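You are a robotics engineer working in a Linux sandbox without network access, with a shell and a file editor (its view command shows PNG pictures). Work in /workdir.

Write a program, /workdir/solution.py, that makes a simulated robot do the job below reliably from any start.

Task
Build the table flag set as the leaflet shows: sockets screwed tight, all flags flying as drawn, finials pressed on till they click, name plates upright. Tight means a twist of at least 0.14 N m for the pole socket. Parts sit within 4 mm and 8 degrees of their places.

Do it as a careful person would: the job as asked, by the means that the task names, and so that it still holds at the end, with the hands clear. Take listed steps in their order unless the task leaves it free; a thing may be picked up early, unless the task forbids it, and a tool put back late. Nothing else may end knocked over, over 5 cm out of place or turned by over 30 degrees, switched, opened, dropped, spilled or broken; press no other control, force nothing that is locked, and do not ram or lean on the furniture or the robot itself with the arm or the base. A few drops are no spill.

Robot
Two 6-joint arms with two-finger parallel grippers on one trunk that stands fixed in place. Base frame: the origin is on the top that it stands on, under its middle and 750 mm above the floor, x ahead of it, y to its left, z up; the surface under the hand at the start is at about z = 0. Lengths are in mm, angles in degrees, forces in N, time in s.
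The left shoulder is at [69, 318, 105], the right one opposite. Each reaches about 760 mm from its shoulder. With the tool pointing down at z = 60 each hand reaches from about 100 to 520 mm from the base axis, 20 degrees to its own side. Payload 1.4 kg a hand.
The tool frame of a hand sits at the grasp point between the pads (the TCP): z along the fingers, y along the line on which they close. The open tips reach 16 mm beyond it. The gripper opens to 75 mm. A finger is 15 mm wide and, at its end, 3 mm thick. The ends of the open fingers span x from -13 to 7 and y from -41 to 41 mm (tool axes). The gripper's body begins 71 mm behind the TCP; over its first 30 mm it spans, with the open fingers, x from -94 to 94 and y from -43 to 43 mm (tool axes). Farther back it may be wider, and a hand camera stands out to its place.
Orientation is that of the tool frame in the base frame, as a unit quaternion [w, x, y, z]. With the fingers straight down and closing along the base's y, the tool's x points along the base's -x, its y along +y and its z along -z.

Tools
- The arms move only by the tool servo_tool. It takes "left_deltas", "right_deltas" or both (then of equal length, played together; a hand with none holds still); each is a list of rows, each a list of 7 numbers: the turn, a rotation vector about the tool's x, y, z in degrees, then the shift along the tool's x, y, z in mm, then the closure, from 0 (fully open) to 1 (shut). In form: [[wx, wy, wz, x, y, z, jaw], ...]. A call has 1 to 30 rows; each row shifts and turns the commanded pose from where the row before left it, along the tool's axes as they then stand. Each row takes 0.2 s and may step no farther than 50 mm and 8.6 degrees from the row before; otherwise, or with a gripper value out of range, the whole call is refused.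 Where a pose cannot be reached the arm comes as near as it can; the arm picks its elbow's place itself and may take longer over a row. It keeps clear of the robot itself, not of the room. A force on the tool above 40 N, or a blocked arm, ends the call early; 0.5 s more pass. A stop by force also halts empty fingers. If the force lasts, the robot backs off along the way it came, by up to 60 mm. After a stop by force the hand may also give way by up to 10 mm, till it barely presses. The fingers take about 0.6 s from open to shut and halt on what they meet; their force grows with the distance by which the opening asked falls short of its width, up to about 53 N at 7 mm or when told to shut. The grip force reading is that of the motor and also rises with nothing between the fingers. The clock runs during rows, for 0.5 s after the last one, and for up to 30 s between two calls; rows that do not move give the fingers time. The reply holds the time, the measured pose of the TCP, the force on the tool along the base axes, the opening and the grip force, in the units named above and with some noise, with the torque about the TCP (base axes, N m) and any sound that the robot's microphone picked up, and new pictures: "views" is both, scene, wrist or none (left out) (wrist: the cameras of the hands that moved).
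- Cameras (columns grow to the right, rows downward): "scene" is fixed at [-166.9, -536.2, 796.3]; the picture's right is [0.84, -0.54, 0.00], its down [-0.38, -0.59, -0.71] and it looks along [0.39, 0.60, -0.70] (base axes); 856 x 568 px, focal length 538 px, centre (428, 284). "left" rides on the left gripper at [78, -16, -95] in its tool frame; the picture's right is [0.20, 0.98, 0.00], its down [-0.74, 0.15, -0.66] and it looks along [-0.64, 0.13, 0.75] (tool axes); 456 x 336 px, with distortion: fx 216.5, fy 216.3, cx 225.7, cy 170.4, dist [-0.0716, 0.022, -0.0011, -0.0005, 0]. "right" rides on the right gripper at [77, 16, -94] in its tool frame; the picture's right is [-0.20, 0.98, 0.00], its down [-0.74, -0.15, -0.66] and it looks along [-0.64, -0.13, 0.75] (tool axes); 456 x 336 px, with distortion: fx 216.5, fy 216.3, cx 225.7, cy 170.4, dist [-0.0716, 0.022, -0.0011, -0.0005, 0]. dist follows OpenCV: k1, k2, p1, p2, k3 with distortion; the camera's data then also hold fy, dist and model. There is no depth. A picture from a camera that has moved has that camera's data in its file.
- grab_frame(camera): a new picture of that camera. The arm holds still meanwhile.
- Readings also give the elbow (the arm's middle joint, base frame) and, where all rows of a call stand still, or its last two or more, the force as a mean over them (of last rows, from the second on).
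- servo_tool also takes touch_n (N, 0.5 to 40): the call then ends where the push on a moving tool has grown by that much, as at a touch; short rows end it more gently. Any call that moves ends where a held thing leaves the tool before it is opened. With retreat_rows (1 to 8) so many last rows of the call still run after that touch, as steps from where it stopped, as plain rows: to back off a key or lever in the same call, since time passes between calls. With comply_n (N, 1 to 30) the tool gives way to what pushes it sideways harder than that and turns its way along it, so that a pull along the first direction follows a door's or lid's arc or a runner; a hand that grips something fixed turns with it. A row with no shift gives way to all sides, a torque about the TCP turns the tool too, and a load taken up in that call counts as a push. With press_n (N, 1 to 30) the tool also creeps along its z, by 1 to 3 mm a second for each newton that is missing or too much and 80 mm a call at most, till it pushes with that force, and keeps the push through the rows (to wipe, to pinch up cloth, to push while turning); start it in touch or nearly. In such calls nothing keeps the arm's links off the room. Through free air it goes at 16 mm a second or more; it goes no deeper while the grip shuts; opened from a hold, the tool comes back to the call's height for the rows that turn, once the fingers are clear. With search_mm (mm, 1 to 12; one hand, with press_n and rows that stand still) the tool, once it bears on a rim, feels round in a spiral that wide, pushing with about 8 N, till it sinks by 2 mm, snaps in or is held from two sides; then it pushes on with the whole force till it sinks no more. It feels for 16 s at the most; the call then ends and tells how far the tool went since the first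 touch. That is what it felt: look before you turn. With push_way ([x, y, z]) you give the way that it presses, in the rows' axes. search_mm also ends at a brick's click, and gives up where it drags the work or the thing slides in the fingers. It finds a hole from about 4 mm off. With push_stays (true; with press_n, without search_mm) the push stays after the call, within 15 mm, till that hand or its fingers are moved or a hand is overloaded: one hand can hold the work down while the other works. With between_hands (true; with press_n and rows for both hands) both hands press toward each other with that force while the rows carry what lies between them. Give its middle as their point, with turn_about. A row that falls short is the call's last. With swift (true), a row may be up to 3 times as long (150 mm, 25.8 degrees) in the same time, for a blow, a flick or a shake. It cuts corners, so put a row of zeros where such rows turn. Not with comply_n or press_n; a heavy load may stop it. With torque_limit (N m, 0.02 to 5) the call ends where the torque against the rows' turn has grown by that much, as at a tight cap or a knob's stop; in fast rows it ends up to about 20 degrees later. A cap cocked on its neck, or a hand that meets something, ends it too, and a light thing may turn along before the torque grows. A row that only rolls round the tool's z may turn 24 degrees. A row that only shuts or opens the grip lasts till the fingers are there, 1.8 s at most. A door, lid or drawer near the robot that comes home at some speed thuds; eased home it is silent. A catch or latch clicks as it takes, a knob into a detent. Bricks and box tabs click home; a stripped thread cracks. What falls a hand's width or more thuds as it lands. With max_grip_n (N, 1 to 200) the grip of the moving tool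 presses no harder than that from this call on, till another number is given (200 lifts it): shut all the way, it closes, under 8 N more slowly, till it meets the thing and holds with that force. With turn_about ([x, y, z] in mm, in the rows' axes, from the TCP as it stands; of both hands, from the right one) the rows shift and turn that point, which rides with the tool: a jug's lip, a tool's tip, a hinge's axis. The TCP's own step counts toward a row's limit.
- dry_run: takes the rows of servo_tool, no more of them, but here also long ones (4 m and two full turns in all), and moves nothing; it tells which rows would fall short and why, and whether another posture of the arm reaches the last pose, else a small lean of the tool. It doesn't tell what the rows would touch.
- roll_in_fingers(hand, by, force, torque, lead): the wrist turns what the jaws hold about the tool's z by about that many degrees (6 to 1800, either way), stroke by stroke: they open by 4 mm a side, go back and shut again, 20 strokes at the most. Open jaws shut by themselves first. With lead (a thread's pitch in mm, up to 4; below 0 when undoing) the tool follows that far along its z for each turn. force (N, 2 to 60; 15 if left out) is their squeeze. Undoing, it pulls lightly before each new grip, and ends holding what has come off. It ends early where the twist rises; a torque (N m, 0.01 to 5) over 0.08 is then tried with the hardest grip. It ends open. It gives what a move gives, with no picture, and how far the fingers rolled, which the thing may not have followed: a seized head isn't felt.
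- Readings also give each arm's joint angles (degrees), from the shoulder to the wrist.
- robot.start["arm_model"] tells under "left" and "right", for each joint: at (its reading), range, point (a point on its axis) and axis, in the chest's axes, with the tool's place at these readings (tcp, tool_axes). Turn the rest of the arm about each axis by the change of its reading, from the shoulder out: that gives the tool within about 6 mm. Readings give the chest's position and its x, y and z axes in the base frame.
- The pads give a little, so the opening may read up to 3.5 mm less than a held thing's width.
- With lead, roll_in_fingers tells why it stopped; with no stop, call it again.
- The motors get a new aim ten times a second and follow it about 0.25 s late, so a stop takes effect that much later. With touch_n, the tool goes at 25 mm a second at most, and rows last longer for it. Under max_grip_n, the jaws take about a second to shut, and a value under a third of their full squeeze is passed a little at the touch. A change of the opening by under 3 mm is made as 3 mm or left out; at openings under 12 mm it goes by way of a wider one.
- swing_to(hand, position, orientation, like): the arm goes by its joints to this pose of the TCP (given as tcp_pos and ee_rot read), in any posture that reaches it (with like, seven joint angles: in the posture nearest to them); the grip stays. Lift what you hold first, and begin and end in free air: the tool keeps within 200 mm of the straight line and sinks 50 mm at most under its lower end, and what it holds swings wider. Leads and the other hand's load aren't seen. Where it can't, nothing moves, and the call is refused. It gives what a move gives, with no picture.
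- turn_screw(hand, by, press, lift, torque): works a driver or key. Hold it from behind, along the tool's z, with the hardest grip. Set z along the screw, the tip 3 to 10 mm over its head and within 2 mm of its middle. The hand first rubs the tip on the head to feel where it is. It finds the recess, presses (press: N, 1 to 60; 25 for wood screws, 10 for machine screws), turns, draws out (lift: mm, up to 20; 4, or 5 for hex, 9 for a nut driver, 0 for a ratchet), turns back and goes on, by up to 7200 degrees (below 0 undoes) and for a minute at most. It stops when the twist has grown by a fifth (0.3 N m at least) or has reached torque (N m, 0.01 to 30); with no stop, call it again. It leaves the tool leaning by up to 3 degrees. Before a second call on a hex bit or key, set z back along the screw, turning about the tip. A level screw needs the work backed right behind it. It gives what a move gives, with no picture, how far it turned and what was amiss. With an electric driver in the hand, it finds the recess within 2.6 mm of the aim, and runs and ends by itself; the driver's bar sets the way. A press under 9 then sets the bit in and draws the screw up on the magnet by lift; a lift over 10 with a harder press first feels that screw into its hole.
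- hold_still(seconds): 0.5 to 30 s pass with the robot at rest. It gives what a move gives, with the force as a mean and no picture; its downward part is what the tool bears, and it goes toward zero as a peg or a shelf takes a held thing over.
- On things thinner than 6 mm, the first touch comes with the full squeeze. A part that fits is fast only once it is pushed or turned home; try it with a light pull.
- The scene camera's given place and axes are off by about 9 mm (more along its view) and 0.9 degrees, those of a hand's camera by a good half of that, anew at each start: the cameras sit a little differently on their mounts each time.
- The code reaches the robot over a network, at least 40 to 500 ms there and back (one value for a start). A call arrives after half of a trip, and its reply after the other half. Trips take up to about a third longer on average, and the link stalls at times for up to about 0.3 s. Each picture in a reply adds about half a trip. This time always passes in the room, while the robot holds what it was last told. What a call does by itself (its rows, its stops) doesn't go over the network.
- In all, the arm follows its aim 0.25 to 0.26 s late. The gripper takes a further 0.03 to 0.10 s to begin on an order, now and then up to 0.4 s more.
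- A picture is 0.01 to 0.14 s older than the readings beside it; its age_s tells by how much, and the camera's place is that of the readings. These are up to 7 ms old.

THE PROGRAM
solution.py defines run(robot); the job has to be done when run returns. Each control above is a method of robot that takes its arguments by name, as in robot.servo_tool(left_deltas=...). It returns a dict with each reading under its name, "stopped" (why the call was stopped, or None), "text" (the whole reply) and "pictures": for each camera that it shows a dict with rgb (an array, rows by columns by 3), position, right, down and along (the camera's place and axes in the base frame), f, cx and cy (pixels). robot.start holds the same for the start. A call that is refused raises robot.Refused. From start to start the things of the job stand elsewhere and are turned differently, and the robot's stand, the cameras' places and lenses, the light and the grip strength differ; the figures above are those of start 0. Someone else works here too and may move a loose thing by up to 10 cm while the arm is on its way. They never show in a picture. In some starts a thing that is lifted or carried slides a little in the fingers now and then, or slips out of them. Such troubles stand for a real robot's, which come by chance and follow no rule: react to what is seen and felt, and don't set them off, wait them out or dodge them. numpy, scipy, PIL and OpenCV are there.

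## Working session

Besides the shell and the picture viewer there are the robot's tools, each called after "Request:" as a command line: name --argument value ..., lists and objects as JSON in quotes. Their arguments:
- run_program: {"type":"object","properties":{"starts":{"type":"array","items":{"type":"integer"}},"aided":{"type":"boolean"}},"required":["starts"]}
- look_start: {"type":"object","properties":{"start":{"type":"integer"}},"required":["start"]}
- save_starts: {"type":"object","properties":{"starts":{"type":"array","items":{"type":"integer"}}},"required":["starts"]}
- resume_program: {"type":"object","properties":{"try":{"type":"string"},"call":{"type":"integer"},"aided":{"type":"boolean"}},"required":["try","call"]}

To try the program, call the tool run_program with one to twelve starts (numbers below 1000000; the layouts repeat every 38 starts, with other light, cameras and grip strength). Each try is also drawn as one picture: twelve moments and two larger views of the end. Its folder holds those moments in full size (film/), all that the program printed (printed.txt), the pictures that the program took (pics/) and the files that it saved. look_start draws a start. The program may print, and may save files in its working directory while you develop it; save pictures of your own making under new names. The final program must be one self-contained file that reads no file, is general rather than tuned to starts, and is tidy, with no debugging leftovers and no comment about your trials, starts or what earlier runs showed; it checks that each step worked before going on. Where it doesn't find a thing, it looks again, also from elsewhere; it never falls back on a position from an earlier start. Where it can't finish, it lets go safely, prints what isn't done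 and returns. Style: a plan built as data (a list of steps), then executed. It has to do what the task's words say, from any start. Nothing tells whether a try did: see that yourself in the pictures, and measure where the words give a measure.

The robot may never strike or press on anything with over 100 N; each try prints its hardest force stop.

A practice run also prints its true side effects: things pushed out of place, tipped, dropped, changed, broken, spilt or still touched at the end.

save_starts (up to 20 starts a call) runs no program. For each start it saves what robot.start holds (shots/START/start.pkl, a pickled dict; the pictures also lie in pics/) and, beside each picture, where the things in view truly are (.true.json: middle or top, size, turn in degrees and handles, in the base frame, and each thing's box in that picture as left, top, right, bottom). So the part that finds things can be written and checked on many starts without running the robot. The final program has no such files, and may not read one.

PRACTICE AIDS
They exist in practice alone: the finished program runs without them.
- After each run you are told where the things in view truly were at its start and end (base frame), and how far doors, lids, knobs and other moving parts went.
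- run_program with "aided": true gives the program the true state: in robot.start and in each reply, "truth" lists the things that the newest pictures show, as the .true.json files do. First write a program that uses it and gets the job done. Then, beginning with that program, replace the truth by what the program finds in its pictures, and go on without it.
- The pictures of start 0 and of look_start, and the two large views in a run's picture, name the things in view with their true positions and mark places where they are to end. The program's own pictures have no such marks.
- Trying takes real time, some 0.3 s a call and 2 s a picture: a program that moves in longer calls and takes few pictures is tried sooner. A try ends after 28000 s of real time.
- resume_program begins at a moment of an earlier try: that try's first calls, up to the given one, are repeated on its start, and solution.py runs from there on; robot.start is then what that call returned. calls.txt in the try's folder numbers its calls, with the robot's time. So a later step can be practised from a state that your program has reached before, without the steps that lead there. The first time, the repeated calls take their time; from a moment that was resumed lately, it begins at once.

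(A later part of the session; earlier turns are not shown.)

```bash
cd /workdir; wc -l src/*; cat src/f_arm.py
```

```text
   150 src/a_geometry.py
   157 src/b_shapes.py
    30 src/c_colours.py
   251 src/d_vision.py
   177 src/e_calibration.py
   199 src/f_arm.py
    98 src/g_planning.py
    51 src/h_parts.py
   184 src/h_search.py
   182 src/i_cell.py
   140 src/j_moves.py
    79 src/k_stock.py
   364 src/l_handling.py
   159 src/m_fitting.py
    95 src/n_sockets.py
    28 src/o_poles.py
   152 src/p_flags.py
    57 src/q_finials.py
    44 src/r_plates.py
    99 src/s_plan.py
  2696 total


# ---------------------------------------------------------------- the arms

STIFFNESS = np.radians([80, 80, 80, 10, 10, 10])  # N m per degree
SHAKE = np.outer((1.5, -1.1, 0.7, -0.3, 0), (0.35, 0.65, -0.45, -0.5, -0.55, 0.45))
ROW_MM, ROW_DEGREES = 48.0, 8.3


def friction(q):
    """Degrees that each joint trails its aim."""
    return np.array([0.25, 0.27, 0.1, 0.48, 0.48, 0.43]) + (0, 0.09, 0.13, 0.02, 0.03, 0) * np.abs(weight_torques(q)) / STIFFNESS


def eased(count):
    """Shares of a way, from its first step to its end, that begin and end gently."""
    steps = np.minimum(1, np.minimum(np.arange(count) + 0.8, np.arange(count)[::-1] * 0.8 + 0.3) / 2.2)
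    return np.cumsum(steps) / steps.sum()


class Arm:
    """One arm. It is told true poses; it turns them into what the motors must read, and leads their friction."""

    def __init__(self, robot, name):
        self.robot, self.name, self.side = robot, name, SIDES[name]
        self.stated_root = shift(60, 300 * self.side)
        self.build = Build(self.side, np.eye(4))
        self.gains = np.ones(3)
        self.held, self.grips, self.grasp, self.taken = None, None, None, None
        self.opening = OPENING
        self.way, self.bias = np.zeros(6), np.zeros(6)
        self.aim_known, self.heard = False, ""
        self.take_readings(robot.start)
        self.aim, self.arrived = self.read, self.tool

    def take_readings(self, reply):
        self.reply = reply
        angles, mirror = reply[f"{self.name}_joint angles"], -self.side
        read = np.array([mirror * angles[0], angles[1], angles[3], angles[4], mirror * (angles[5] - 90), mirror * angles[6]])
        frames = links(self.stated_root, read)
        rates = np.radians(1000 * np.array([joint_torques(frames, frames[6, :3, 3], way) for way in np.eye(3)]))
        miss = reply[f"{self.name}_tcp_pos"] - frames[6, :3, 3]
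        self.read = read + rates.T @ np.linalg.solve(rates @ rates.T + 12 * np.eye(3), miss)
        self.heard += reply.get("heard") or ""
        if self.held is not None:
            self.held.pose = self.tool @ inverse(self.grasp)
        self.width, self.force = reply[f"{self.name}_gripper_width"], np.array(reply[f"{self.name}_wrist_force"])

    @property
    def joints(self):
        return self.build.true_joints(self.read, self.way)

    @property
    def tool(self):
        return self.frames(self.joints)[6]

    def frames(self, q):
        return links(self.build.root, q, self.build.tool)

    def solve(self, tool):
        return solve_joints(self.build.root, tool, self.build.tool)

    def leeway(self, q):
        """Degrees left to the nearest joint limit; far below 0 where there is no posture."""
        read = q - self.build.zero
        return np.nan_to_num(np.minimum(read - JOINT_LOW, JOINT_HIGH - read).min(-1), nan=-99)

    def rows(self, aims):
        """Servo rows that take the commanded pose through these joint aims."""
        rows, jaw = [], float(np.clip(1 - self.opening / OPENING, 0, 1))
        for aim in np.clip(aims, JOINT_LOW + 0.3, JOINT_HIGH - 0.3):
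            for count in itertools.count(1):
                tools = links(self.stated_root, np.linspace(self.aim, aim, count + 1))[:, 6]
                steps = untwist(inverse(tools[:-1]) @ tools[1:])
                if length(steps[:, :3]).max() < ROW_MM and length(steps[:, 3:]).max() < ROW_DEGREES:
                    break
            rows += [[*map(float, step[3:]), *map(float, step[:3]), jaw] for step in steps]
            self.aim = aim
        return rows

    def drive(self, aims, **options):
        """Sends the joints through these aims, and tells why they were stopped, if they were."""
        rows = self.rows(aims)
        for first in range(0, len(rows), 30):
            self.take_readings(self.robot.servo_tool(**{f"{self.name}_deltas": rows[first:first + 30]}, **options))
            if self.reply["stopped"]:
                self.aim, self.aim_known = self.read, False
                return self.reply["stopped"]
        return None

    def servo(self, aims, **options):
        if self.drive(aims, **options):
            raise Trouble(f"the {self.name} arm was stopped: {self.reply['stopped']}")

    def renew_aim(self):
        """Sets the commanded pose afresh, so that it is known again. Only for use in free air."""
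        aim = np.clip(self.read, JOINT_LOW + 1, JOINT_HIGH - 1)
        tool, mirror = links(self.stated_root, aim)[6], -self.side
        like = [mirror * aim[0], aim[1], 0, aim[2], aim[3], mirror * aim[4] + 90, mirror * aim[5]]
        reply = self.robot.swing_to(hand=self.name, position=tool[:3, 3].tolist(), like=[float(a) for a in like],
                                    orientation=np.roll(Rotation.from_matrix(tool[:3, :3]).as_quat(), 1).tolist())
        self.aim, self.aim_known = aim, True
        self.take_readings(reply)

    def aims_for(self, path):
        """Aims that take the joints through true angles in spite of their friction, and the way that each then went last."""
        last, way, aims = self.joints, self.way, []
        lead = np.clip(self.aim - self.read, -friction(last) - 0.4, friction(last) + 0.4)
        for q, usual in zip(path, friction(path)):
            most = np.maximum(usual, np.abs(lead) - 0.03 * np.abs(q - last))
            lead = np.clip(lead + 2 * (q - last), np.where(lead < 0, -most, -usual), np.where(lead > 0, most, usual))
            way, last = np.clip(way + (q - last) / 0.15, -1, 1), q
            aims.append(self.build.read_joints(q, way) + lead)
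        return np.array(aims), way

    def follow(self, path, **options):
        """Moves through true joint angles, a row for each."""
        aims, self.way = self.aims_for(np.array(path))
        self.servo(aims, **options)

    def travel(self, stops):
        """Moves in straight lines of the joints through the given postures."""
        path, last = [], self.joints
        for stop in stops:
            tools = self.frames(np.linspace(last, stop, 8))[:, 6]
            steps = untwist(inverse(tools[:-1]) @ tools[1:])
            rows = max(7 * length(steps[:, :3]).max() / 44, 7 * length(steps[:, 3:]).max() / 7.6, np.abs(stop - last).max() / 7)
            path += list(last + (stop - last) * eased(int(rows) + 4)[:, None])
            last = stop
        self.follow(path)
        self.bias, self.arrived = np.zeros(6), self.tool
        if np.abs(self.aim - self.read).max() > 3:
            self.aim, self.aim_known = self.read, False

    def postures(self, tools):
        path = self.solve(tools)
        if self.leeway(path).min() < -1.5:
            raise Trouble(f"the {self.name} arm can't reach that far")
        return path

    def glide(self, goal, step=10.0, **options):
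        """Moves the tool in a straight line, by at most step mm a row."""
        way = offset(goal, self.tool)
        count = int(max(length(way[:3]), 2.5 * length(way[3:])) / step + 2.5)
        self.follow(self.postures(nudge(self.tool, way * eased(count)[:, None])), **options)

    def settle(self, posture):
        """Shakes the joints loose from their friction round a posture."""
        self.servo(self.build.read_joints(posture, 0) + SHAKE)
        self.way = np.zeros(6)

    def line_up(self, goal, way, within, tries=3, point=(0, 0, 0)):
        """Comes up to a pose along a way, after shaking the joints loose, till a point of the tool is near enough to its line."""
        path = self.postures(pose(position=np.outer(np.linspace(-9, 0, 5), way)) @ goal)
        going = np.clip((path[-1] - path[0]) / 0.7, -1, 1)
        wanted = self.build.read_joints(path, going)
        for gain in (0.7, 0.5, 0.4, 0.4)[:tries]:
            self.servo(np.concatenate([wanted[0] + SHAKE, wanted[1:] + friction(path[-1]) * going]) + self.bias)
            self.way, self.bias = going, np.clip(self.bias + gain * (wanted[-1] - self.read), -1.5, 1.5)
            miss = carry(self.tool, [point])[0] - carry(goal, [point])[0]
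            if length(miss - 0.6 * (miss @ way) * way) < within:
                break
        print("      line up", gain, miss, self.bias)

    def push_offset(self, q, force):
        """What to add to the joint aims for the fingertips to push straight down with a force."""
        frames = self.frames(q)
        return joint_torques(frames, carry(frames[..., 6, :, :], [(0, 0, 9)])[..., 0, :], -force * UP) / STIFFNESS

    def set_opening(self, opening, **options):
        self.opening = opening
        self.servo([self.aim] * 2, **options)

    def look(self):
        """A new picture from this hand, at rest."""
        self.servo([self.aim], views="wrist")
        pictures = self.reply.get("pictures") or {}
        if self.name not in pictures:
            pictures = self.robot.grab_frame(camera=self.name)["pictures"]
        view = View(pictures[self.name])
        view.side, view.read, view.way, view.width = self.side, self.read, self.way, self.width
        return self.place_view(view)

    def place_view(self, view):
        tool = self.frames(self.build.true_joints(view.read, view.way))[6]
        view.place(tool, tool @ self.build.camera, self.gains)
        return view

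    def body(self, q):
        """The balls of the arm's links, without the gripper."""
        frames = self.frames(q)
        return np.concatenate([moved_balls(frames[..., k, :, :], balls) for k, balls in enumerate(LINK_BALLS)], -2)

    def hand(self, width, load=True):
        """The balls of the gripper and of what it holds, in tool axes."""
        balls = gripper_balls(self.side, width)
        if load and self.held is not None:
            balls = np.concatenate([balls, moved_balls(inverse(self.grasp), self.held.kind.balls)])
        return balls
```

```bash
cd /workdir; cat src/g_planning.py src/i_cell.py; cat ed.py
```

```text
# ---------------------------------------------------------------- keeping clear

FAR = 30.0  # clearances beyond this all count the same
TRAVEL_MARGIN = 14.0
RETREATS = ((0, 35), (40, 0), (0, 80), (40, 60), (90, 0), (0, 140), (90, 120))  # back along the fingers, and up
JOINT_WEIGHTS = np.array([1.3, 1.3, 1.1, 1, 1, 0.9])


def gap_to_things(balls, things):
    """For each set of balls (..., n, 4), the least gap to the table and the things."""
    flat = balls.reshape(-1, 4)
    gaps = np.minimum(flat[:, 2] - flat[:, 3], FAR)
    lows, highs = (flat[:, :3] - flat[:, 3:] - FAR).T.copy(), (flat[:, :3] + flat[:, 3:] + FAR).T.copy()
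    low_all, high_all = lows.min(1), highs.max(1)
    for thing in things:
        low, high = thing.bounds()
        if (low < high_all).all() and (high > low_all).all():
            near = np.flatnonzero(np.all([(lows[k] < high[k]) & (highs[k] > low[k]) for k in range(3)], 0))
            if len(near):
                gaps[near] = np.minimum(gaps[near], thing.distance(flat[near, :3]) - flat[near, 3])
    return gaps.reshape(balls.shape[:-1]).min(-1)


def gap_between(some, others):
    apart = length(some[..., :, None, :3] - others[..., None, :, :3]) - some[..., :, None, 3] - others[..., None, :, 3]
    return apart.min((-1, -2))


class Space:
    """The room that one arm has: things stand in it, and the other arm keeps still in the given posture."""

    def __init__(self, arm, things, other, other_joints, hand):
        self.arm, self.things, self.hand = arm, things, hand
        rough = other.hand(other.width)[2 * len(FINGER_BALLS) - 1:]
        self.other = np.concatenate([other.body(other_joints), moved_balls(other.frames(other_joints)[6], np.concatenate([rough, FINGER_HULL]))])

    def clearance(self, q):
        q = np.atleast_2d(q)
        if len(q) > 400:
            return np.concatenate([self.clearance(part) for part in np.array_split(q, len(q) // 300 + 1)])
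        tool, body = self.arm.frames(q)[:, 6], self.arm.body(q)
        hand = moved_balls(tool, self.hand)
        gaps = gap_to_things(np.concatenate([hand, body[:, 4:]], 1), self.things)
        rough = np.concatenate([hand[:, 2 * len(FINGER_BALLS)::2], hand[:, 2 * len(FINGER_BALLS) + len(HAND_BALLS)][:, None],
                                moved_balls(tool, FINGER_HULL)], 1)
        guarded = moved_balls(tool, GUARDED_HULL)
        gaps = np.min([gaps, gap_between(rough, body[:, :12]) - 4, gap_between(guarded, body[:, 2:3]), gap_between(guarded, GUARDED_FEET)], 0)
        return np.minimum(gaps, gap_between(np.concatenate([rough, body[:, 6:]], 1), self.other) - 10)

    def route(self, start, goal, margin=TRAVEL_MARGIN):
        """Postures through which the arm gets from start to goal in straight lines of its joints, or None."""
        arm, ends = self.arm, np.array([start, goal])
        end_tools, end_gaps = arm.frames(ends)[:, 6], self.clearance(ends)

        def advance(a, b):
            """How far the way from one posture to another is free."""
            line = np.linspace(a, b, int(np.abs(a - b).max() / 1.6) + 3)
            for first in range(0, len(line), 24):
                tools = arm.frames(line[first:first + 24])[:, 6]
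                away = length(tools[:, None, :3, 3] - end_tools[:, :3, 3]) + 50 * length(tools[:, None, :3, Z] - end_tools[:, :3, Z])
                tight = self.clearance(line[first:first + 24]) < np.minimum(margin, (end_gaps - 1.5 + 0.12 * away).min(1))
                if tight.any():
                    return line[int(0.8 * (first + tight.argmax()))]
            return b

        def grow(tree, target):
            chain = tree[length((np.array([chain[-1] for chain in tree]) - target) * JOINT_WEIGHTS).argmin()]
            longer = chain + [advance(chain[-1], target)]
            tree += [longer] * int(np.abs(longer[-1] - chain[-1]).max() > 2)
            return longer

        def shortened(chain):
            last = next((k for k in range(len(chain) - 1, 1, -1) if advance(chain[0], chain[k]) is chain[k]), 1)
            return [chain[last]] + (shortened(chain[last:]) if last < len(chain) - 1 else [])

        if advance(start, goal) is goal:
            return [goal]
        rng, trees, routes = np.random.default_rng(0), ([[start]], [[goal]]), []
        for count in range(900):
            own, other = trees[count % 2], trees[1 - count % 2]
            root = own[rng.integers(len(own)) * (count >= 2 * len(RETREATS))][-1]
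            if count < 2 * len(RETREATS) or rng.random() < 0.4:
                tool, (back, up) = arm.frames(root)[6], RETREATS[count // 2 % len(RETREATS)]
                target = arm.solve(nudge(tool, np.r_[up * UP - back * tool[:3, Z], 0, 0, 0] + rng.normal(size=6) * (count > 30) * (15, 15, 15, 8, 8, 8)))
            else:
                target = root + rng.choice([0, 0.5]) * (ends.mean(0) - root) + rng.normal(size=6) * rng.choice([8, 16, 30]) - (0, 10, 0, 5, 0, 0)
            if np.isfinite(target).all():
                one = grow(own, np.clip(target, JOINT_LOW + arm.build.zero + 3, JOINT_HIGH + arm.build.zero - 3))
                two = grow(other, one[-1])
                if two[-1] is one[-1]:
                    routes.append(shortened((one + two[-2::-1])[::1 - count % 2 * 2]))
            if len(routes) * count > 60:
                break
        if not routes and margin > 8:
            return self.route(start, goal, margin - 3.5)
        return min(routes, key=lambda stops: (length(np.diff([start] + stops, axis=0) * JOINT_WEIGHTS) + 25).sum(), default=None)


# ---------------------------------------------------------------- the work cell

# Joint angles of the left arm; the right arm takes them mirrored.
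PARKED = (30, -25, 85, 70, 0, 0)
SURVEY = ((42, -41, 109, 82, 9, 39), (63, -22, 107, 71, -5, 91), (2, -12, 104, 81, -37, 80), (-57, -21, 107, 74, -23, 103),
          (-35, 22, 62, 62, 15, 35), (-35, -25, 105, 75, 0, -15), (-66, 34, 34, 76, -41, -102), (-50, 1, 121, -13, -29, -101),
          (-62, -3, 92, 60, -6, -100), (-56, -33, 105, 79, -2, -93), (0, -35, 105, 80, 0, 0), (5, 5, 80, 66, -8, -30),
          (9, -11, 102, 80, 34, -104), (70, -16, 111, 72, 46, -97))
MAST = obstacle("mast", [Solid([(x + dx, y, z) for x, z in ((0, 0), (0, 80), (-330, 620)) for dx in (-45, 45) for y in (-45, 45)])])
FEET = [obstacle("arm foot", [box((-40, 40), (-102, 102), (0, 20))], shift(60, 300 * side)) for side in SIDES.values()]
UNSEEN = obstacle("room not yet seen", [box((215, 600), (130, 900), (0, 185)), box((140, 600), (-900, 900), (0, 120)),
                                     Solid([(x, y, z) for y in (-500, 600) for x, z in ((455, 0), (540, 330), (800, 0), (800, 330))])])


def mirrored(posture, side):
    return np.array(posture, float) * (side, 1, 1, 1, side, side)


class Cell:
    """Both arms and what is known to stand around them."""

    def __init__(self, robot):
        self.robot = robot
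        self.arms = [Arm(robot, name) for name in SIDES]
        self.things = [MAST, *FEET, UNSEEN]
        self.busy, self.views, self.bare = None, [], None
        self.mounted = {}  # the parts that are on the base, by their kind and place
        self.lost, self.troubles = set(), 0  # the things that seem to have moved; the troubles of the step at hand
        self.rng = np.random.default_rng(1)

    def other(self, arm):
        return self.arms[1 - self.arms.index(arm)]

    def space(self, arm, hand=None, skip=()):
        """The arm's room once the other arm is parked, unless that one is busy where it is."""
        other = self.other(arm)
        things = [thing for thing in self.things if thing not in skip and thing is not arm.held and thing is not other.held]
        posture = other.joints if other is self.busy else mirrored(PARKED, other.side)
        return Space(arm, things, other, posture, arm.hand(max(arm.width, arm.opening)) if hand is None else hand)

    def holder(self, thing):
        return next((arm for arm in self.arms if arm.held is thing), None)

    def all(self, *kinds):
        return [thing for thing in self.things if thing.kind in kinds]

    @property
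    def base(self):
        return self.all(BASE)[0]

    def loose(self, *kinds):
        """The parts of these kinds that are not yet on the base."""
        return [thing for thing in self.all(*kinds) if thing not in self.mounted.values()]

    def others(self, *but):
        return [thing for thing in self.things if thing not in but and thing is not UNSEEN]

    def park(self, arm):
        posture = mirrored(PARKED, arm.side)
        if np.abs(arm.joints - posture).max() > 7:
            other, space = self.other(arm), self.space(arm)
            self.take_route(arm, Space(arm, space.things, other, other.joints, space.hand), posture)

    def go(self, arm, posture, opening=None):
        """Takes an arm to a posture through free air; the fingers go to the opening on the way."""
        if self.other(arm) is not self.busy:
            self.park(self.other(arm))
        space = self.space(arm, None if opening is None else arm.hand(max(opening, arm.width)))
        self.take_route(arm, space, posture, opening)

    def take_route(self, arm, space, posture, opening=None):
        stops = space.route(arm.joints, posture)
        if stops is None:
            raise Trouble(f"the {arm.name} arm finds no free way")
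        if not arm.aim_known and space.clearance(arm.joints)[0] > 8:
            arm.renew_aim()
        arm.opening = arm.opening if opening is None else opening
        arm.travel(stops)
        if not arm.aim_known and space.clearance(arm.joints)[0] > 8:
            arm.renew_aim()
            arm.travel([posture])

    def rise(self, arm):
        """Takes an arm straight up out of whatever stands round it, before anything has been seen."""
        start = arm.tool
        outward = np.cross(unit((start[:3, 3] - arm.build.root[:3, 3]) * (1, 1, 0)), UP)
        tools = np.array([nudge(start, np.r_[(z - start[2, 3]) * UP, outward * np.interp(z, (start[2, 3], 145, 250), (0, 3, 36))])
                          for z in np.linspace(start[2, 3], 250, 9)[1:]])
        path = arm.solve(tools)
        arm.opening = OPENING
        arm.follow(path[np.isfinite(path).all(1)])
        arm.renew_aim()

    def calibrate(self):
        """Looks round with both hands, finds how the arms truly stand, and gives the points of the room that were matched."""
        for arm in self.arms:
            self.rise(arm)
        views = []
        for arm in self.arms:
            own = []
            for posture in SURVEY:
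                self.go(arm, mirrored(posture, arm.side))
                own.append(arm.look())
            arm.build = Build(arm.side, find_mount(arm.side, own))
            for view in own:
                arm.place_view(view)
            views += own
        builds, points, miss = fit_builds([arm.build for arm in self.arms], views)
        print(f"arms calibrated on {len(points)} points, {miss:.2f} pixels off")
        for arm, build in zip(self.arms, builds):
            arm.build = build
            arm.gains = table_gains([arm.place_view(view) for view in views if view.side == arm.side])
        self.views = views
        self.change_frame(np.eye(4))
        return points

    def change_frame(self, change, things=()):
        for arm in self.arms:
            arm.build.root = change @ arm.build.root
            for view in self.views:
                if view.side == arm.side:
                    arm.place_view(view)
        for thing in things:
            thing.pose = change @ thing.pose

    def sight_lines(self, eyes, point, skip=()):
        """Which of the eyes have a free line of sight to the point."""
        free, pieces = np.ones(len(eyes), bool), [piece for thing in self.others(*skip) for piece in thing.pieces()]
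        if self.busy:
            pieces += gripper_pieces(self.busy.tool, self.busy.width)
            balls = np.concatenate([self.busy.body(self.busy.joints), moved_balls(self.busy.tool, self.busy.hand(0, load=False)[2 * len(FINGER_BALLS):])])
            for share in np.linspace(0.2, 1, 9):
                free &= (length((point + share * (eyes - point))[:, None] - balls[:, :3]) > balls[:, 3] + 12).all(1)
        for solid, T in pieces:
            start = carry(inverse(T), [point])[0]
            if solid.distance(start) > 1:
                free &= solid.entry(start, carry(inverse(T), eyes) - start) > 1
        return free

    def look_at(self, point, distance, arms=None, skip=(), apart_from=(), square_to=None, elevation=55):
        """A picture of a point from about that distance, from another side than some views, or square to one."""
        choices = []
        for arm in arms or [a for a in self.arms if a is not self.busy]:
            count = 1500
            swing = np.degrees(np.arctan2(*(point - arm.build.root[:3, 3])[1::-1]))
            pitch, tip, roll, out, across, farther = self.rng.uniform((75, -65, -110, -75, -25, 0.85), (205, 65, 110, -35, 25, 1.5), (count, 6)).T
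            tools = turn(Z, swing) @ turn(Y, pitch) @ turn(X, tip) @ turn(Z, roll)
            eye = arm.build.camera[:3, 3]
            ways = unit(np.column_stack([out, across * 0.6, np.full(count, 45.0)]) + (45, 0, 0) - eye)
            rays = np.einsum("nij,nj->ni", tools[:, :3, :3], ways)
            eyes = point - rays * distance * farther[:, None]
            tools[:, :3, 3] = eyes - tools[:, :3, :3] @ eye
            postures = arm.solve(tools)
            costs = (np.abs(postures - arm.joints).max(1) / 60 + 3 * np.abs(farther - 1)
                     + np.abs(np.degrees(np.arcsin(-rays[:, 2])) - elevation) / 25)
            for view in apart_from:
                costs += 4 * ramp(rays @ unit(point - view.camera[:3, 3]), 0.6, 1)
            if square_to is not None:
                costs += 6 * (rays @ unit(point - square_to.camera[:3, 3])) ** 2
            good = np.flatnonzero((arm.leeway(postures) > 3) & self.sight_lines(eyes, point, skip))
            good = good[np.argsort(costs[good])][:250]
            if len(good):
                good = good[self.space(arm, None if arm.held else arm.hand(OPENING)).clearance(postures[good]) > TRAVEL_MARGIN]
            choices += [(costs[k], arm, postures[k]) for k in good[:2]]
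        for _, arm, posture in sorted(choices, key=lambda choice: choice[0]):
            try:
                self.go(arm, posture, None if arm.held else OPENING)
                return arm.look()
            except Trouble as trouble:
                print(trouble)
        raise Trouble("no camera gets to see the place")


def table_gains(views):
    """The factors that make the table top neutral grey in one camera's pictures."""
    spots = np.column_stack(grid(np.arange(110, 450, 12), np.arange(-600, 600, 12), [0]))
    colours = np.concatenate([sample(view.rgb, pixels[None])[0] for view in views
                              for pixels in [to_pixels(carry(inverse(view.camera), spots))]]).astype(float)
    colours = colours[(colours.min(1) > 70) & (colours[:, 2] > 0.78 * colours[:, 0])]
    return 150 / np.median(colours, 0)
def sub(f,a,b):
    p='/workdir/src/'+f+'.py'; s=open(p).read(); assert s.count(a)==1,(f,s.count(a),a); open(p,'w').write(s.replace(a,b))
def between(f,a,b,new):
    """replace from the start of a up to (not including) b"""
    p='/workdir/src/'+f+'.py'; s=open(p).read(); assert s.count(a)==1,(f,s.count(a),a); i=s.index(a); j=s.index(b,i+1) if b else len(s); open(p,'w').write(s[:i]+new+s[j:])
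```

```bash
cd /workdir; cat src/j_moves.py src/m_fitting.py src/n_sockets.py
```

```text
# ---------------------------------------------------------------- choosing how to hold and move a part

APPROACH = 40.0  # the straight last stretch to a grip, along the fingers
NEEDED = 4.0  # the least room for the hand at its work; the fingertips may come nearer


class Grips:
    """The ways to hold a kind of part: the tool's poses in the part's frame, and what each costs.

    In the given frame, the pads meet the part at (x, 0, height), depth beyond the TCP, and the tool leans by tilt
    from z toward a heading. The fingers are sent press farther, till they touch what the part lies on; a part that
    rolls may turn round its z as they shut."""

    def __init__(self, kind, width, opening, force, cost, xs, heights, headings, tilts, depths, frame=np.eye(4), press=0.0, rolls=False):
        self.kind, self.width, self.opening, self.force, self.press, self.rolls = kind, width, opening, force, press, rolls
        x, height, tilt, depth = grid(xs, heights, tilts, depths)
        self.tools, self.costs, free = np.zeros((0, 4, 4)), np.zeros(0), None
        for towards in headings:
            tools = frame @ shift(x, 0, height) @ turn(Z, towards) @ turn(Y, 180 - tilt) @ shift(0.3 * (TIP - depth), 0, -depth)
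            if free is None or abs(kind.size[X] - kind.size[Y]) > 1:
                free = self.fitting(tools)
            self.tools = np.concatenate([self.tools, tools[free]])
            self.costs = np.concatenate([self.costs, (cost(x, height, tilt, depth) + np.zeros(len(x)))[free]])

    def fitting(self, tools):
        """At which of the tool poses nothing but the pads meets the part."""
        part, free = Thing(self.kind, np.eye(4)), np.ones(len(tools), bool)
        for gap, back in ((self.width, 0), (self.opening, 0), (self.opening, 12), (self.opening, 30)):
            balls = moved_balls(tools[free] @ shift(z=-back), gripper_balls(1, gap))
            room = part.distance(balls[..., :3].reshape(-1, 3)).reshape(balls.shape[:2]) - balls[..., 3]
            free[free] = (room.min(1) > -0.45) & (room[:, 2 * len(FINGER_BALLS):].min(1) > 5)
        return free


def overhang(tilt, depth):
    """How far a fingertip reaches past the middle of a rod that crosses the pad at that tilt and depth."""
    return (TIP - depth) * np.abs(np.sin(np.radians(tilt))) + 5.7 * np.abs(np.cos(np.radians(tilt)))


@dataclass
class Move:
    cost: float
    arm: Arm
    grips: Grips
    grasp: np.ndarray
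    goal: np.ndarray
    resting: np.ndarray = None  # how the thing will lie, if the goal is only a stop on the table


def work_hand(arm, grips):
    """The gripper's balls as it opens for a grip, shrunk toward the tips by what these may come nearer."""
    balls = arm.hand(grips.opening, load=False)
    balls[:, 3] -= np.interp(balls[:, 2], (-30, 5), (0, NEEDED - 0.3))
    return balls


def reach_costs(arm, tools, rise):
    """What it costs to come near the joints' limits at these tool poses, on the way in and above them."""
    postures = arm.solve(np.array([tools, tools @ shift(z=-APPROACH), shift(z=rise) @ tools]))
    leeway, elbow = arm.leeway(postures).min(0), np.nan_to_num(postures[..., 2]).min(0)
    return np.where((leeway > 2.5) & (elbow > 37), 2 * ramp(leeway, 16, 2) ** 2 + 5 * ramp(elbow, 70, 37) ** 2, np.inf)


def push_costs(arm, tools, force):
    """What it costs in the wrist's strain to push down with a force at these tool poses."""
    postures = np.nan_to_num(arm.solve(tools))
    strain = arm.push_offset(postures, force)
    return np.where(arm.leeway(postures + strain) > 0, (np.abs(strain).max(-1) / 20) ** 2, np.inf)


def room_costs(space, tools, rise):
    """What it costs to come near the things round about at these tool poses, on the way in and above them."""
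    costs = np.zeros(len(tools))
    for T in (tools, tools @ shift(z=-APPROACH / 2), tools @ shift(z=-APPROACH), shift(z=rise / 2) @ tools, shift(z=rise) @ tools):
        alive = np.flatnonzero(np.isfinite(costs))
        if len(alive):
            room = space.clearance(np.nan_to_num(space.arm.solve(T[alive])))
            costs[alive] = np.maximum(costs[alive], np.where(room > 1.5, 3 * ramp(room, 16, NEEDED) ** 2 + 6 * ramp(room, NEEDED, 1.5), np.inf))
    return costs


def above_table(tools, hand):
    return (tools[:, 2, :3] @ hand[:, :3].T + tools[:, 2, 3:] - hand[:, 3]).min(1) > NEEDED - 1


def cheap_first(items, costs, most):
    order = np.argsort(costs)[:min(most, np.isfinite(costs).sum())]
    return items[order], costs[order]


def pick_options(cell, arm, thing, grips, rise, skip=()):
    """The grips, cheapest first, by which an arm can take a thing and lift it by rise, with their costs."""
    sunk = -gap_to_things(moved_balls(thing.pose, np.pad(thing.kind.corners, ((0, 0), (0, 1)))), cell.all(POLE_BOARD, FLAG_BOARD, LEADS))
    tools, hand = shift(z=np.clip(sunk, 0, 3)) @ thing.pose @ grips.tools, work_hand(arm, grips)
    alive = np.flatnonzero((np.abs(tools[:, 2, Y]) < 0.55) & (tools[:, 2, Z] < 0.2) & above_table(tools, hand))
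    costs = grips.costs[alive] + reach_costs(arm, tools[alive], rise) + 8 * tools[alive, 2, Y] ** 2
    for tool in thing.missed:
        costs += 7 * np.exp(-length(tools[alive, :3, 3] - tool[:3, 3]) / 40 - length(tools[alive, :3, Z] - tool[:3, Z]) / 0.5)
    alive, costs = cheap_first(alive, costs, 900)
    alive, costs = cheap_first(alive, costs + room_costs(cell.space(arm, hand, [thing, *skip]), tools[alive], rise), 400)
    return grips.tools[alive], costs


def cheapest_move(cell, arm, thing, grips, grasps, costs, goals, goal_costs, rise, skip=(), force=0):
    """The best pair of one of the grasps and one of the goals, where the thing comes down from rise above it."""
    if not len(grasps) or not len(goals):
        return None
    goal, grasp = grid(np.arange(len(goals)), np.arange(len(grasps)))
    totals = costs[grasp] + (goal_costs + np.zeros(len(goals)))[goal]
    order, space, best = np.argsort(totals, kind="stable"), cell.space(arm, work_hand(arm, grips), [thing, *skip]), None
    for pairs in np.array_split(order, len(order) // 3000 + 1):
        if best is not None and totals[pairs[0]] > best.cost - 0.3:
            break
        pairs = pairs[above_table(goals[goal[pairs]] @ grasps[grasp[pairs]], space.hand)]
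        tools = goals[goal[pairs]] @ grasps[grasp[pairs]]
        pairs, sums = cheap_first(pairs, totals[pairs] + reach_costs(arm, tools, rise) + (push_costs(arm, tools, force) if force else 0), 600)
        for first in range(0, len(pairs), 100):
            if best is not None and sums[first] > best.cost - 0.3:
                break
            batch = pairs[first:first + 100]
            full = sums[first:first + 100] + room_costs(space, goals[goal[batch]] @ grasps[grasp[batch]], rise)
            if full.min() < (np.inf if best is None else best.cost):
                best = Move(full.min(), arm, grips, grasps[grasp[batch[full.argmin()]]], goals[goal[batch[full.argmin()]]])
    return best


def cheapest(moves):
    return min((move for move in moves if move is not None), key=lambda move: move.cost, default=None)


def all_round(at, step=15):
    """A pose, turned to every heading about its own z."""
    return at @ turn(Z, np.arange(0, 360, step))


def squared_up(T):
    """The pose of a round part, turned about its own z till its y is level and its x points down."""
    return T @ turn(Z, np.degrees(np.arctan2(-T[2, Y], -T[2, X])))


# ---------------------------------------------------------------- bringing a part into its seat

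HOVER = 3.0


def seat(cell, place, height):
    return cell.base.pose @ shift(*place, height)


def sight_base(cell, views, point):
    """Sets the base, with all that is on it, to where the views show it near a point."""
    seen = sight_stand(cell, cell.base, views, point)
    if seen.support < 0.45:
        cell.lost.add(cell.base)
        raise Trouble("the base has moved")
    if seen.support > 0:
        move_along(cell, cell.base, seen.pose)


def by_base(cell, view, point):
    """The view, moved so that it shows the base where that is taken to be."""
    seen = sight_stand(cell, cell.base, [view], point)
    return view.moved(cell.base.pose @ inverse(seen.pose), 0.4) if seen.support > 0.45 else view


def check_seat(cell, kind, k, view=None):
    """Makes sure from two sides that a part is in its seat. One that is found elsewhere counts as loose again."""
    part = cell.mounted[kind, k]
    in_base = inverse(cell.base.pose) @ part.pose

    def misplaced(seen):
        rises = carry(seen, kind.corners)[:, Z] - carry(cell.base.pose @ in_base, kind.corners)[:, Z]
        print("    in seat?", kind.name, rises.max(), (inverse(cell.base.pose @ in_base) @ seen)[:3, 3])
        return np.abs(rises).max() > 4.5 or length((inverse(cell.base.pose @ in_base) @ seen)[:2, 3]) > 5

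    if view:
        sight_base(cell, [view], part.pose[:3, 3])
        views = [view, by_base(cell, cell.look_at(part.pose[:3, 3] + 35 * UP, 180, skip=[part], square_to=view, elevation=40), part.pose[:3, 3])]
        seen = fit_thing(kind, part.pose, views, cell.others(part), (1.5, 1.5, 2, 3, 3, 3), (5, 3, 2))
        print(f"    seat support {seen.support:.2f}")
        if seen.support > 0.65 and not misplaced(seen.pose):
            return
    views, found = locate(cell, part), part.pose
    if length(found[:3, 3] - (cell.base.pose @ in_base)[:3, 3]) < 30:
        sight_base(cell, views, found[:3, 3])
    part.pose = found if misplaced(found) else cell.base.pose @ in_base
    if misplaced(found):
        del cell.mounted[kind, k]
        raise Trouble(f"the {kind.name} is not in its seat")


def sight_top(top, views, part):
    """Sets the top of a pole to where the views show it under a held part; tells whether they fix its place."""
    start = best_shift(top.kind.drawn, top.pose, [view.without([part]) for view in views], 12)
    fit = fit_outline(top.kind.drawn, start, views, (2, 2, 2, 1, 1, 0.1), part.pieces(), (3, 2, 2))
    print(f"    top seen {fit.support:.2f} n {fit.count}", fit.pose[:3, 3] - top.pose[:3, 3], fit.spread[:3], "from foot", fit.pose[:3, 3] - part.pose[:3, 3])
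    if fit.support > 0.5:
        top.pose, top.support = pose(top.pose[:3, :3], fit.pose[:3, 3]), fit.support
    return fit.support > 0.5 and fit.spread[:2].max() < 0.7


def likeliest_spot(misses, capture, sight_line):
    """Where a hole most likely is, from its supposed place, after the part has met its rim at these spots.

    The flatter the camera's line of sight, the less it tells about the distance."""
    steps = np.arange(-8, 8.1, 0.25)
    spots, along = np.dstack(np.meshgrid(steps, steps)), unit(sight_line[:2])
    stretch = np.clip(1.3 * length(sight_line[:2]) / abs(sight_line[Z]), 1, 2.5)
    belief = (1 + (length(spots - (spots @ along)[..., None] * along * (1 - 1 / stretch)) / 2) ** 2) ** -2.5
    for miss in misses:
        belief *= 1 - 0.92 * np.exp(-length((spots - miss) / capture) ** 4)
    return spots.reshape(-1, 2)[cv2.GaussianBlur(belief, (0, 0), sigmaX=2 * capture[0], sigmaY=2 * capture[1]).argmax()]


def insert(cell, move, target, rim, capture, probe, watched=False):
    """Feels the held part into a hole or onto a pin of the target, whose rim lies that high above the move's goal.

    capture is how far off the part may be along the target's x and y, and probe how far below the rim it is sent.
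    Where it is to be watched, where its own camera looks too flatly, or after misses, the other hand looks on from the side."""
    arm, part = move.arm, move.arm.held
    at_rim = inverse(target.pose) @ move.goal @ shift(z=rim)

    def tool(height):
        return target.pose @ shift(*aside, height) @ at_rim @ arm.grasp

    def place():
        return (inverse(target.pose) @ part.pose)[:3, 3] - at_rim[:3, 3]

    def line_up(height, tries):
        arm.line_up(tool(height), -UP, 0.45 * min(capture), tries, inverse(arm.grasp)[:3, 3])

    def take_sight(helped):
        """Looks where the target lies under the part, and gives the line of sight."""
        views = [check_grip(arm)]
        sight_line = (inverse(target.pose) @ views[0].camera)[:3, 3] - at_rim[:3, 3]
        for _ in range(2):
            views += side_views(cell, arm, views) if helped or unit(sight_line)[Z] < 0.5 else []
            if len(views) > 1:
                fit_grasp(arm, views)
                arm.taken = arm.grasp
            if target is cell.base:
                sight_base(cell, views, (target.pose @ at_rim)[:3, 3])
            if target is cell.base or sight_top(target, views, part):
                break
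        if target is not cell.base and not target.support > 0.5:
            cell.lost.add(min(cell.all(POLE), key=lambda pole: pole.distance(target.pose[None, :3, 3])))
            raise Trouble("the top of the pole is not to be seen")
        return UP if len(views) > 1 else sight_line

    def peck():
        """Lowers the part, shaking it a little if it stands on the rim, and tells whether it went in."""
        above = place()
        arm.glide(shift(z=-above[Z] - probe) @ arm.tool, 3)
        first = place()
        if place()[Z] > -0.55 * probe:
            arm.servo(arm.aim + SHAKE)
        print("    peck", aside, "above", above, "reached", first, place(), arm.force)
        misses.append(above[:2])
        return place()[Z] < -0.55 * probe

    aside = np.zeros(2)
    cell.go(arm, arm.postures(tool(HOVER + 14)))
    if target is cell.base:
        sight_base(cell, [check_grip(arm)], (target.pose @ at_rim)[:3, 3])
    for series in range(4):
        aside, misses = np.zeros(2), []
        line_up(HOVER + 4 * (target is not cell.base), 1)
        sight_line = take_sight(watched or series > 0)
        for _ in range(2 + series if target is cell.base else 1 + series // 2):
            aside = likeliest_spot(misses, np.array(capture), sight_line)
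            line_up(HOVER, 4)
            if peck():
                return
            arm.glide(tool(HOVER + 6), 5)
    raise Trouble(f"the {part.kind.name} doesn't find its seat")


def push(arm, force):
    """Bears straight down with a force, shaking the joints so that all of it comes through."""
    aim = arm.read + arm.push_offset(arm.joints, force)
    arm.servo(np.concatenate([np.linspace(arm.aim, aim, int(np.abs(aim - arm.aim).max() / 2) + 4)[1:], aim + 0.6 * SHAKE]))


def lower(arm, rest, within, **options):
    """Slides the held part straight down till it is at about the height of a pose."""
    top, height = arm.tool, rest[2, 3]
    for _ in range(8):
        left = arm.held.pose[2, 3] - height
        print("    lower", left, offset(arm.tool, top), arm.force, arm.reply[arm.name + "_grasp_force"], arm.width)
        if left < within - 2:
            return
        goal = shift(z=arm.tool[2, 3] - top[2, 3] - min(left + 3, 22)) @ top
        arm.glide(goal, 4, **options)
        if arm.tool[2, 3] - goal[2, 3] > 8:
            break
    if arm.held.pose[2, 3] - height > within:
        raise Trouble(f"the {arm.held.kind.name} sticks on its way down")


# ---------------------------------------------------------------- sockets

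ROUND = np.arange(0, 360, 15)
SOCKET_GRIPS = Grips(SOCKET, 17.3, 31, 25, lambda x, height, tilt, depth: ((height - 29) / 7) ** 2 + (tilt / 60) ** 2 + ((depth - 6) / 7) ** 2
                     + 4 * ramp(height - overhang(90 - np.abs(tilt), depth), 20.5, 14.5),
                     [0], (22, 26, 30, 34), ROUND, np.arange(-135, 136, 7.5), (2, 6, 9.5, 12.5))
SOCKET_END_GRIPS = Grips(SOCKET, 38, 50, 25, lambda x, height, tilt, depth: 2 + ((depth - 6) / 7) ** 2,
                         [0], [0], (0, 180), np.arange(-180, 180, 7.5), (2, 6, 9.5), shift(z=19) @ turn(X, 90))
SOCKET_RESTS = ((SOCKET.rests[0], (0, 8, -8, 15, -15, 22, -22, 28, -28)), (SOCKET.rests[1], (0, -11, 10, -22, 20)))
SOCKET_SEATED = 22.0
STROKE_STEP = 7.5
THREAD_TURNS = 5.3
TIGHT = 0.24  # N m, well above what is asked


def socket_errand(cell, socket, k):
    def move(arm, grips, grasps, costs):
        fit = (lean(grasps) > 115) & (grips is SOCKET_GRIPS)
        return cheapest_move(cell, arm, socket, grips, grasps[fit], costs[fit], all_round(seat(cell, STUDS[k], SOCKET_SEATED)), 0, LIFT)

    return Errand(socket, (SOCKET_GRIPS, SOCKET_END_GRIPS), LIFT, move, SOCKET_RESTS)


def place_socket(cell, k):
    move = fetch(cell, SOCKET, socket_errand, k)
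    socket = move.arm.held
    move.goal = seat(cell, STUDS[k], SOCKET_SEATED) @ turn(Z, heading(inverse(cell.base.pose) @ move.goal))
    insert(cell, move, cell.base, STUD_TOP + 1.5 - SOCKET_SEATED, (1.4, 1.4), 7)
    push(move.arm, 4)
    print("    pushed to", (inverse(seat(cell, STUDS[k], 0)) @ socket.pose)[:3, 3])
    let_go(move.arm)
    socket.pose, cell.mounted[SOCKET, k] = seat(cell, STUDS[k], SOCKET_SEATED + 2), socket
    withdraw(move.arm, 30)


def best_stroke(cell, socket):
    """The arm, and the tool's poses in the socket's frame, for a long clockwise stroke with the tool near upright."""
    choices = []
    for arm, tilt in itertools.product(cell.arms, (0, 12, -12, 25, -25, 40, 55)):
        grasps = turn(Z, np.arange(720, 0, -STROKE_STEP)) @ shift(z=31) @ turn(Y, 180 - tilt) @ shift(2.5, 0, -6)
        tools = socket.pose @ grasps
        costs = reach_costs(arm, tools, 10)
        near = np.isfinite(costs)
        costs[near] += room_costs(cell.space(arm, work_hand(arm, SOCKET_GRIPS), [socket]), tools[near], 10)
        for rows, first in itertools.product(range(5, 28, 2), range(len(grasps) // 2)):
            choices.append((60 / rows + abs(tilt) / 12 + 0.6 * costs[first:first + rows].mean(), arm, grasps[first:first + rows]))
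    cost, arm, grasps = min(choices, key=lambda choice: choice[0])
    if not np.isfinite(cost):
        raise Trouble("no hand gets round the socket")
    return arm, grasps


def screw_socket(cell, k):
    """Turns the socket stroke by stroke till it seats, and on with the hardest grip till strokes end early at a high twist, again and again."""
    socket = cell.mounted[SOCKET, k]
    arm, grasps = best_stroke(cell, socket)
    print("    stroke", arm.name, len(grasps), 180 - lean(grasps[0]))
    arm.grips, turned, halts = SOCKET_GRIPS, 0, []

    def round_socket(angles):
        return arm.postures(socket.pose @ turn(Z, -np.asarray(angles)) @ grasps[0])

    cell.go(arm, arm.postures(socket.pose @ grasps[0] @ shift(z=-30)), SOCKET_GRIPS.opening)
    sight_base(cell, [arm.look()], socket.pose[:3, 3])
    arm.glide(socket.pose @ grasps[0], 8)
    while True:
        hard = any(halts[-2:]) or turned > THREAD_TURNS * 360
        arm.settle(round_socket(0))
        arm.set_opening(0, max_grip_n=200 if hard else 20)
        if not gripping(arm) or turned > (THREAD_TURNS + 2) * 360:
            raise Trouble("the socket doesn't screw onto its stud")
        aims, arm.way = arm.aims_for(round_socket(np.arange(2, 45, 2) if any(halts[-1:]) else STROKE_STEP * np.arange(1, len(grasps))))
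        stop = arm.drive(aims, torque_limit=TIGHT if hard else 0.15)
        stroke = wrap(-heading(inverse(socket.pose) @ arm.tool @ inverse(grasps[0])) - 120) + 120
        print(f"    turned {stroke:.0f} stop {bool(stop)} w {arm.width:.1f}", arm.reply[arm.name + "_wrist_torque"], (inverse(socket.pose) @ arm.tool @ inverse(grasps[0]))[:3, 3])
        arm.set_opening(SOCKET_GRIPS.opening)
        halts.append(bool(stop) * (1 + (hard and stroke < 35) + 2 * (hard and stroke < 16)))
        if sum(halts[-4:]) >= 6:
            break
        turned += max(stroke, 30)
        arm.follow(round_socket(np.linspace(stroke, 0, int(abs(stroke) / 8) + 2)[1:]))
        if len(halts) % 3 == 0:
            sight_base(cell, [arm.look()], socket.pose[:3, 3])
    socket.pose = seat(cell, STUDS[k], SOCKET_SEATED)
    withdraw(arm, 30)


def fit_socket(cell, k):
    if (SOCKET, k) in cell.mounted:
        check_seat(cell, SOCKET, k)
    else:
        place_socket(cell, k)
    screw_socket(cell, k)
```

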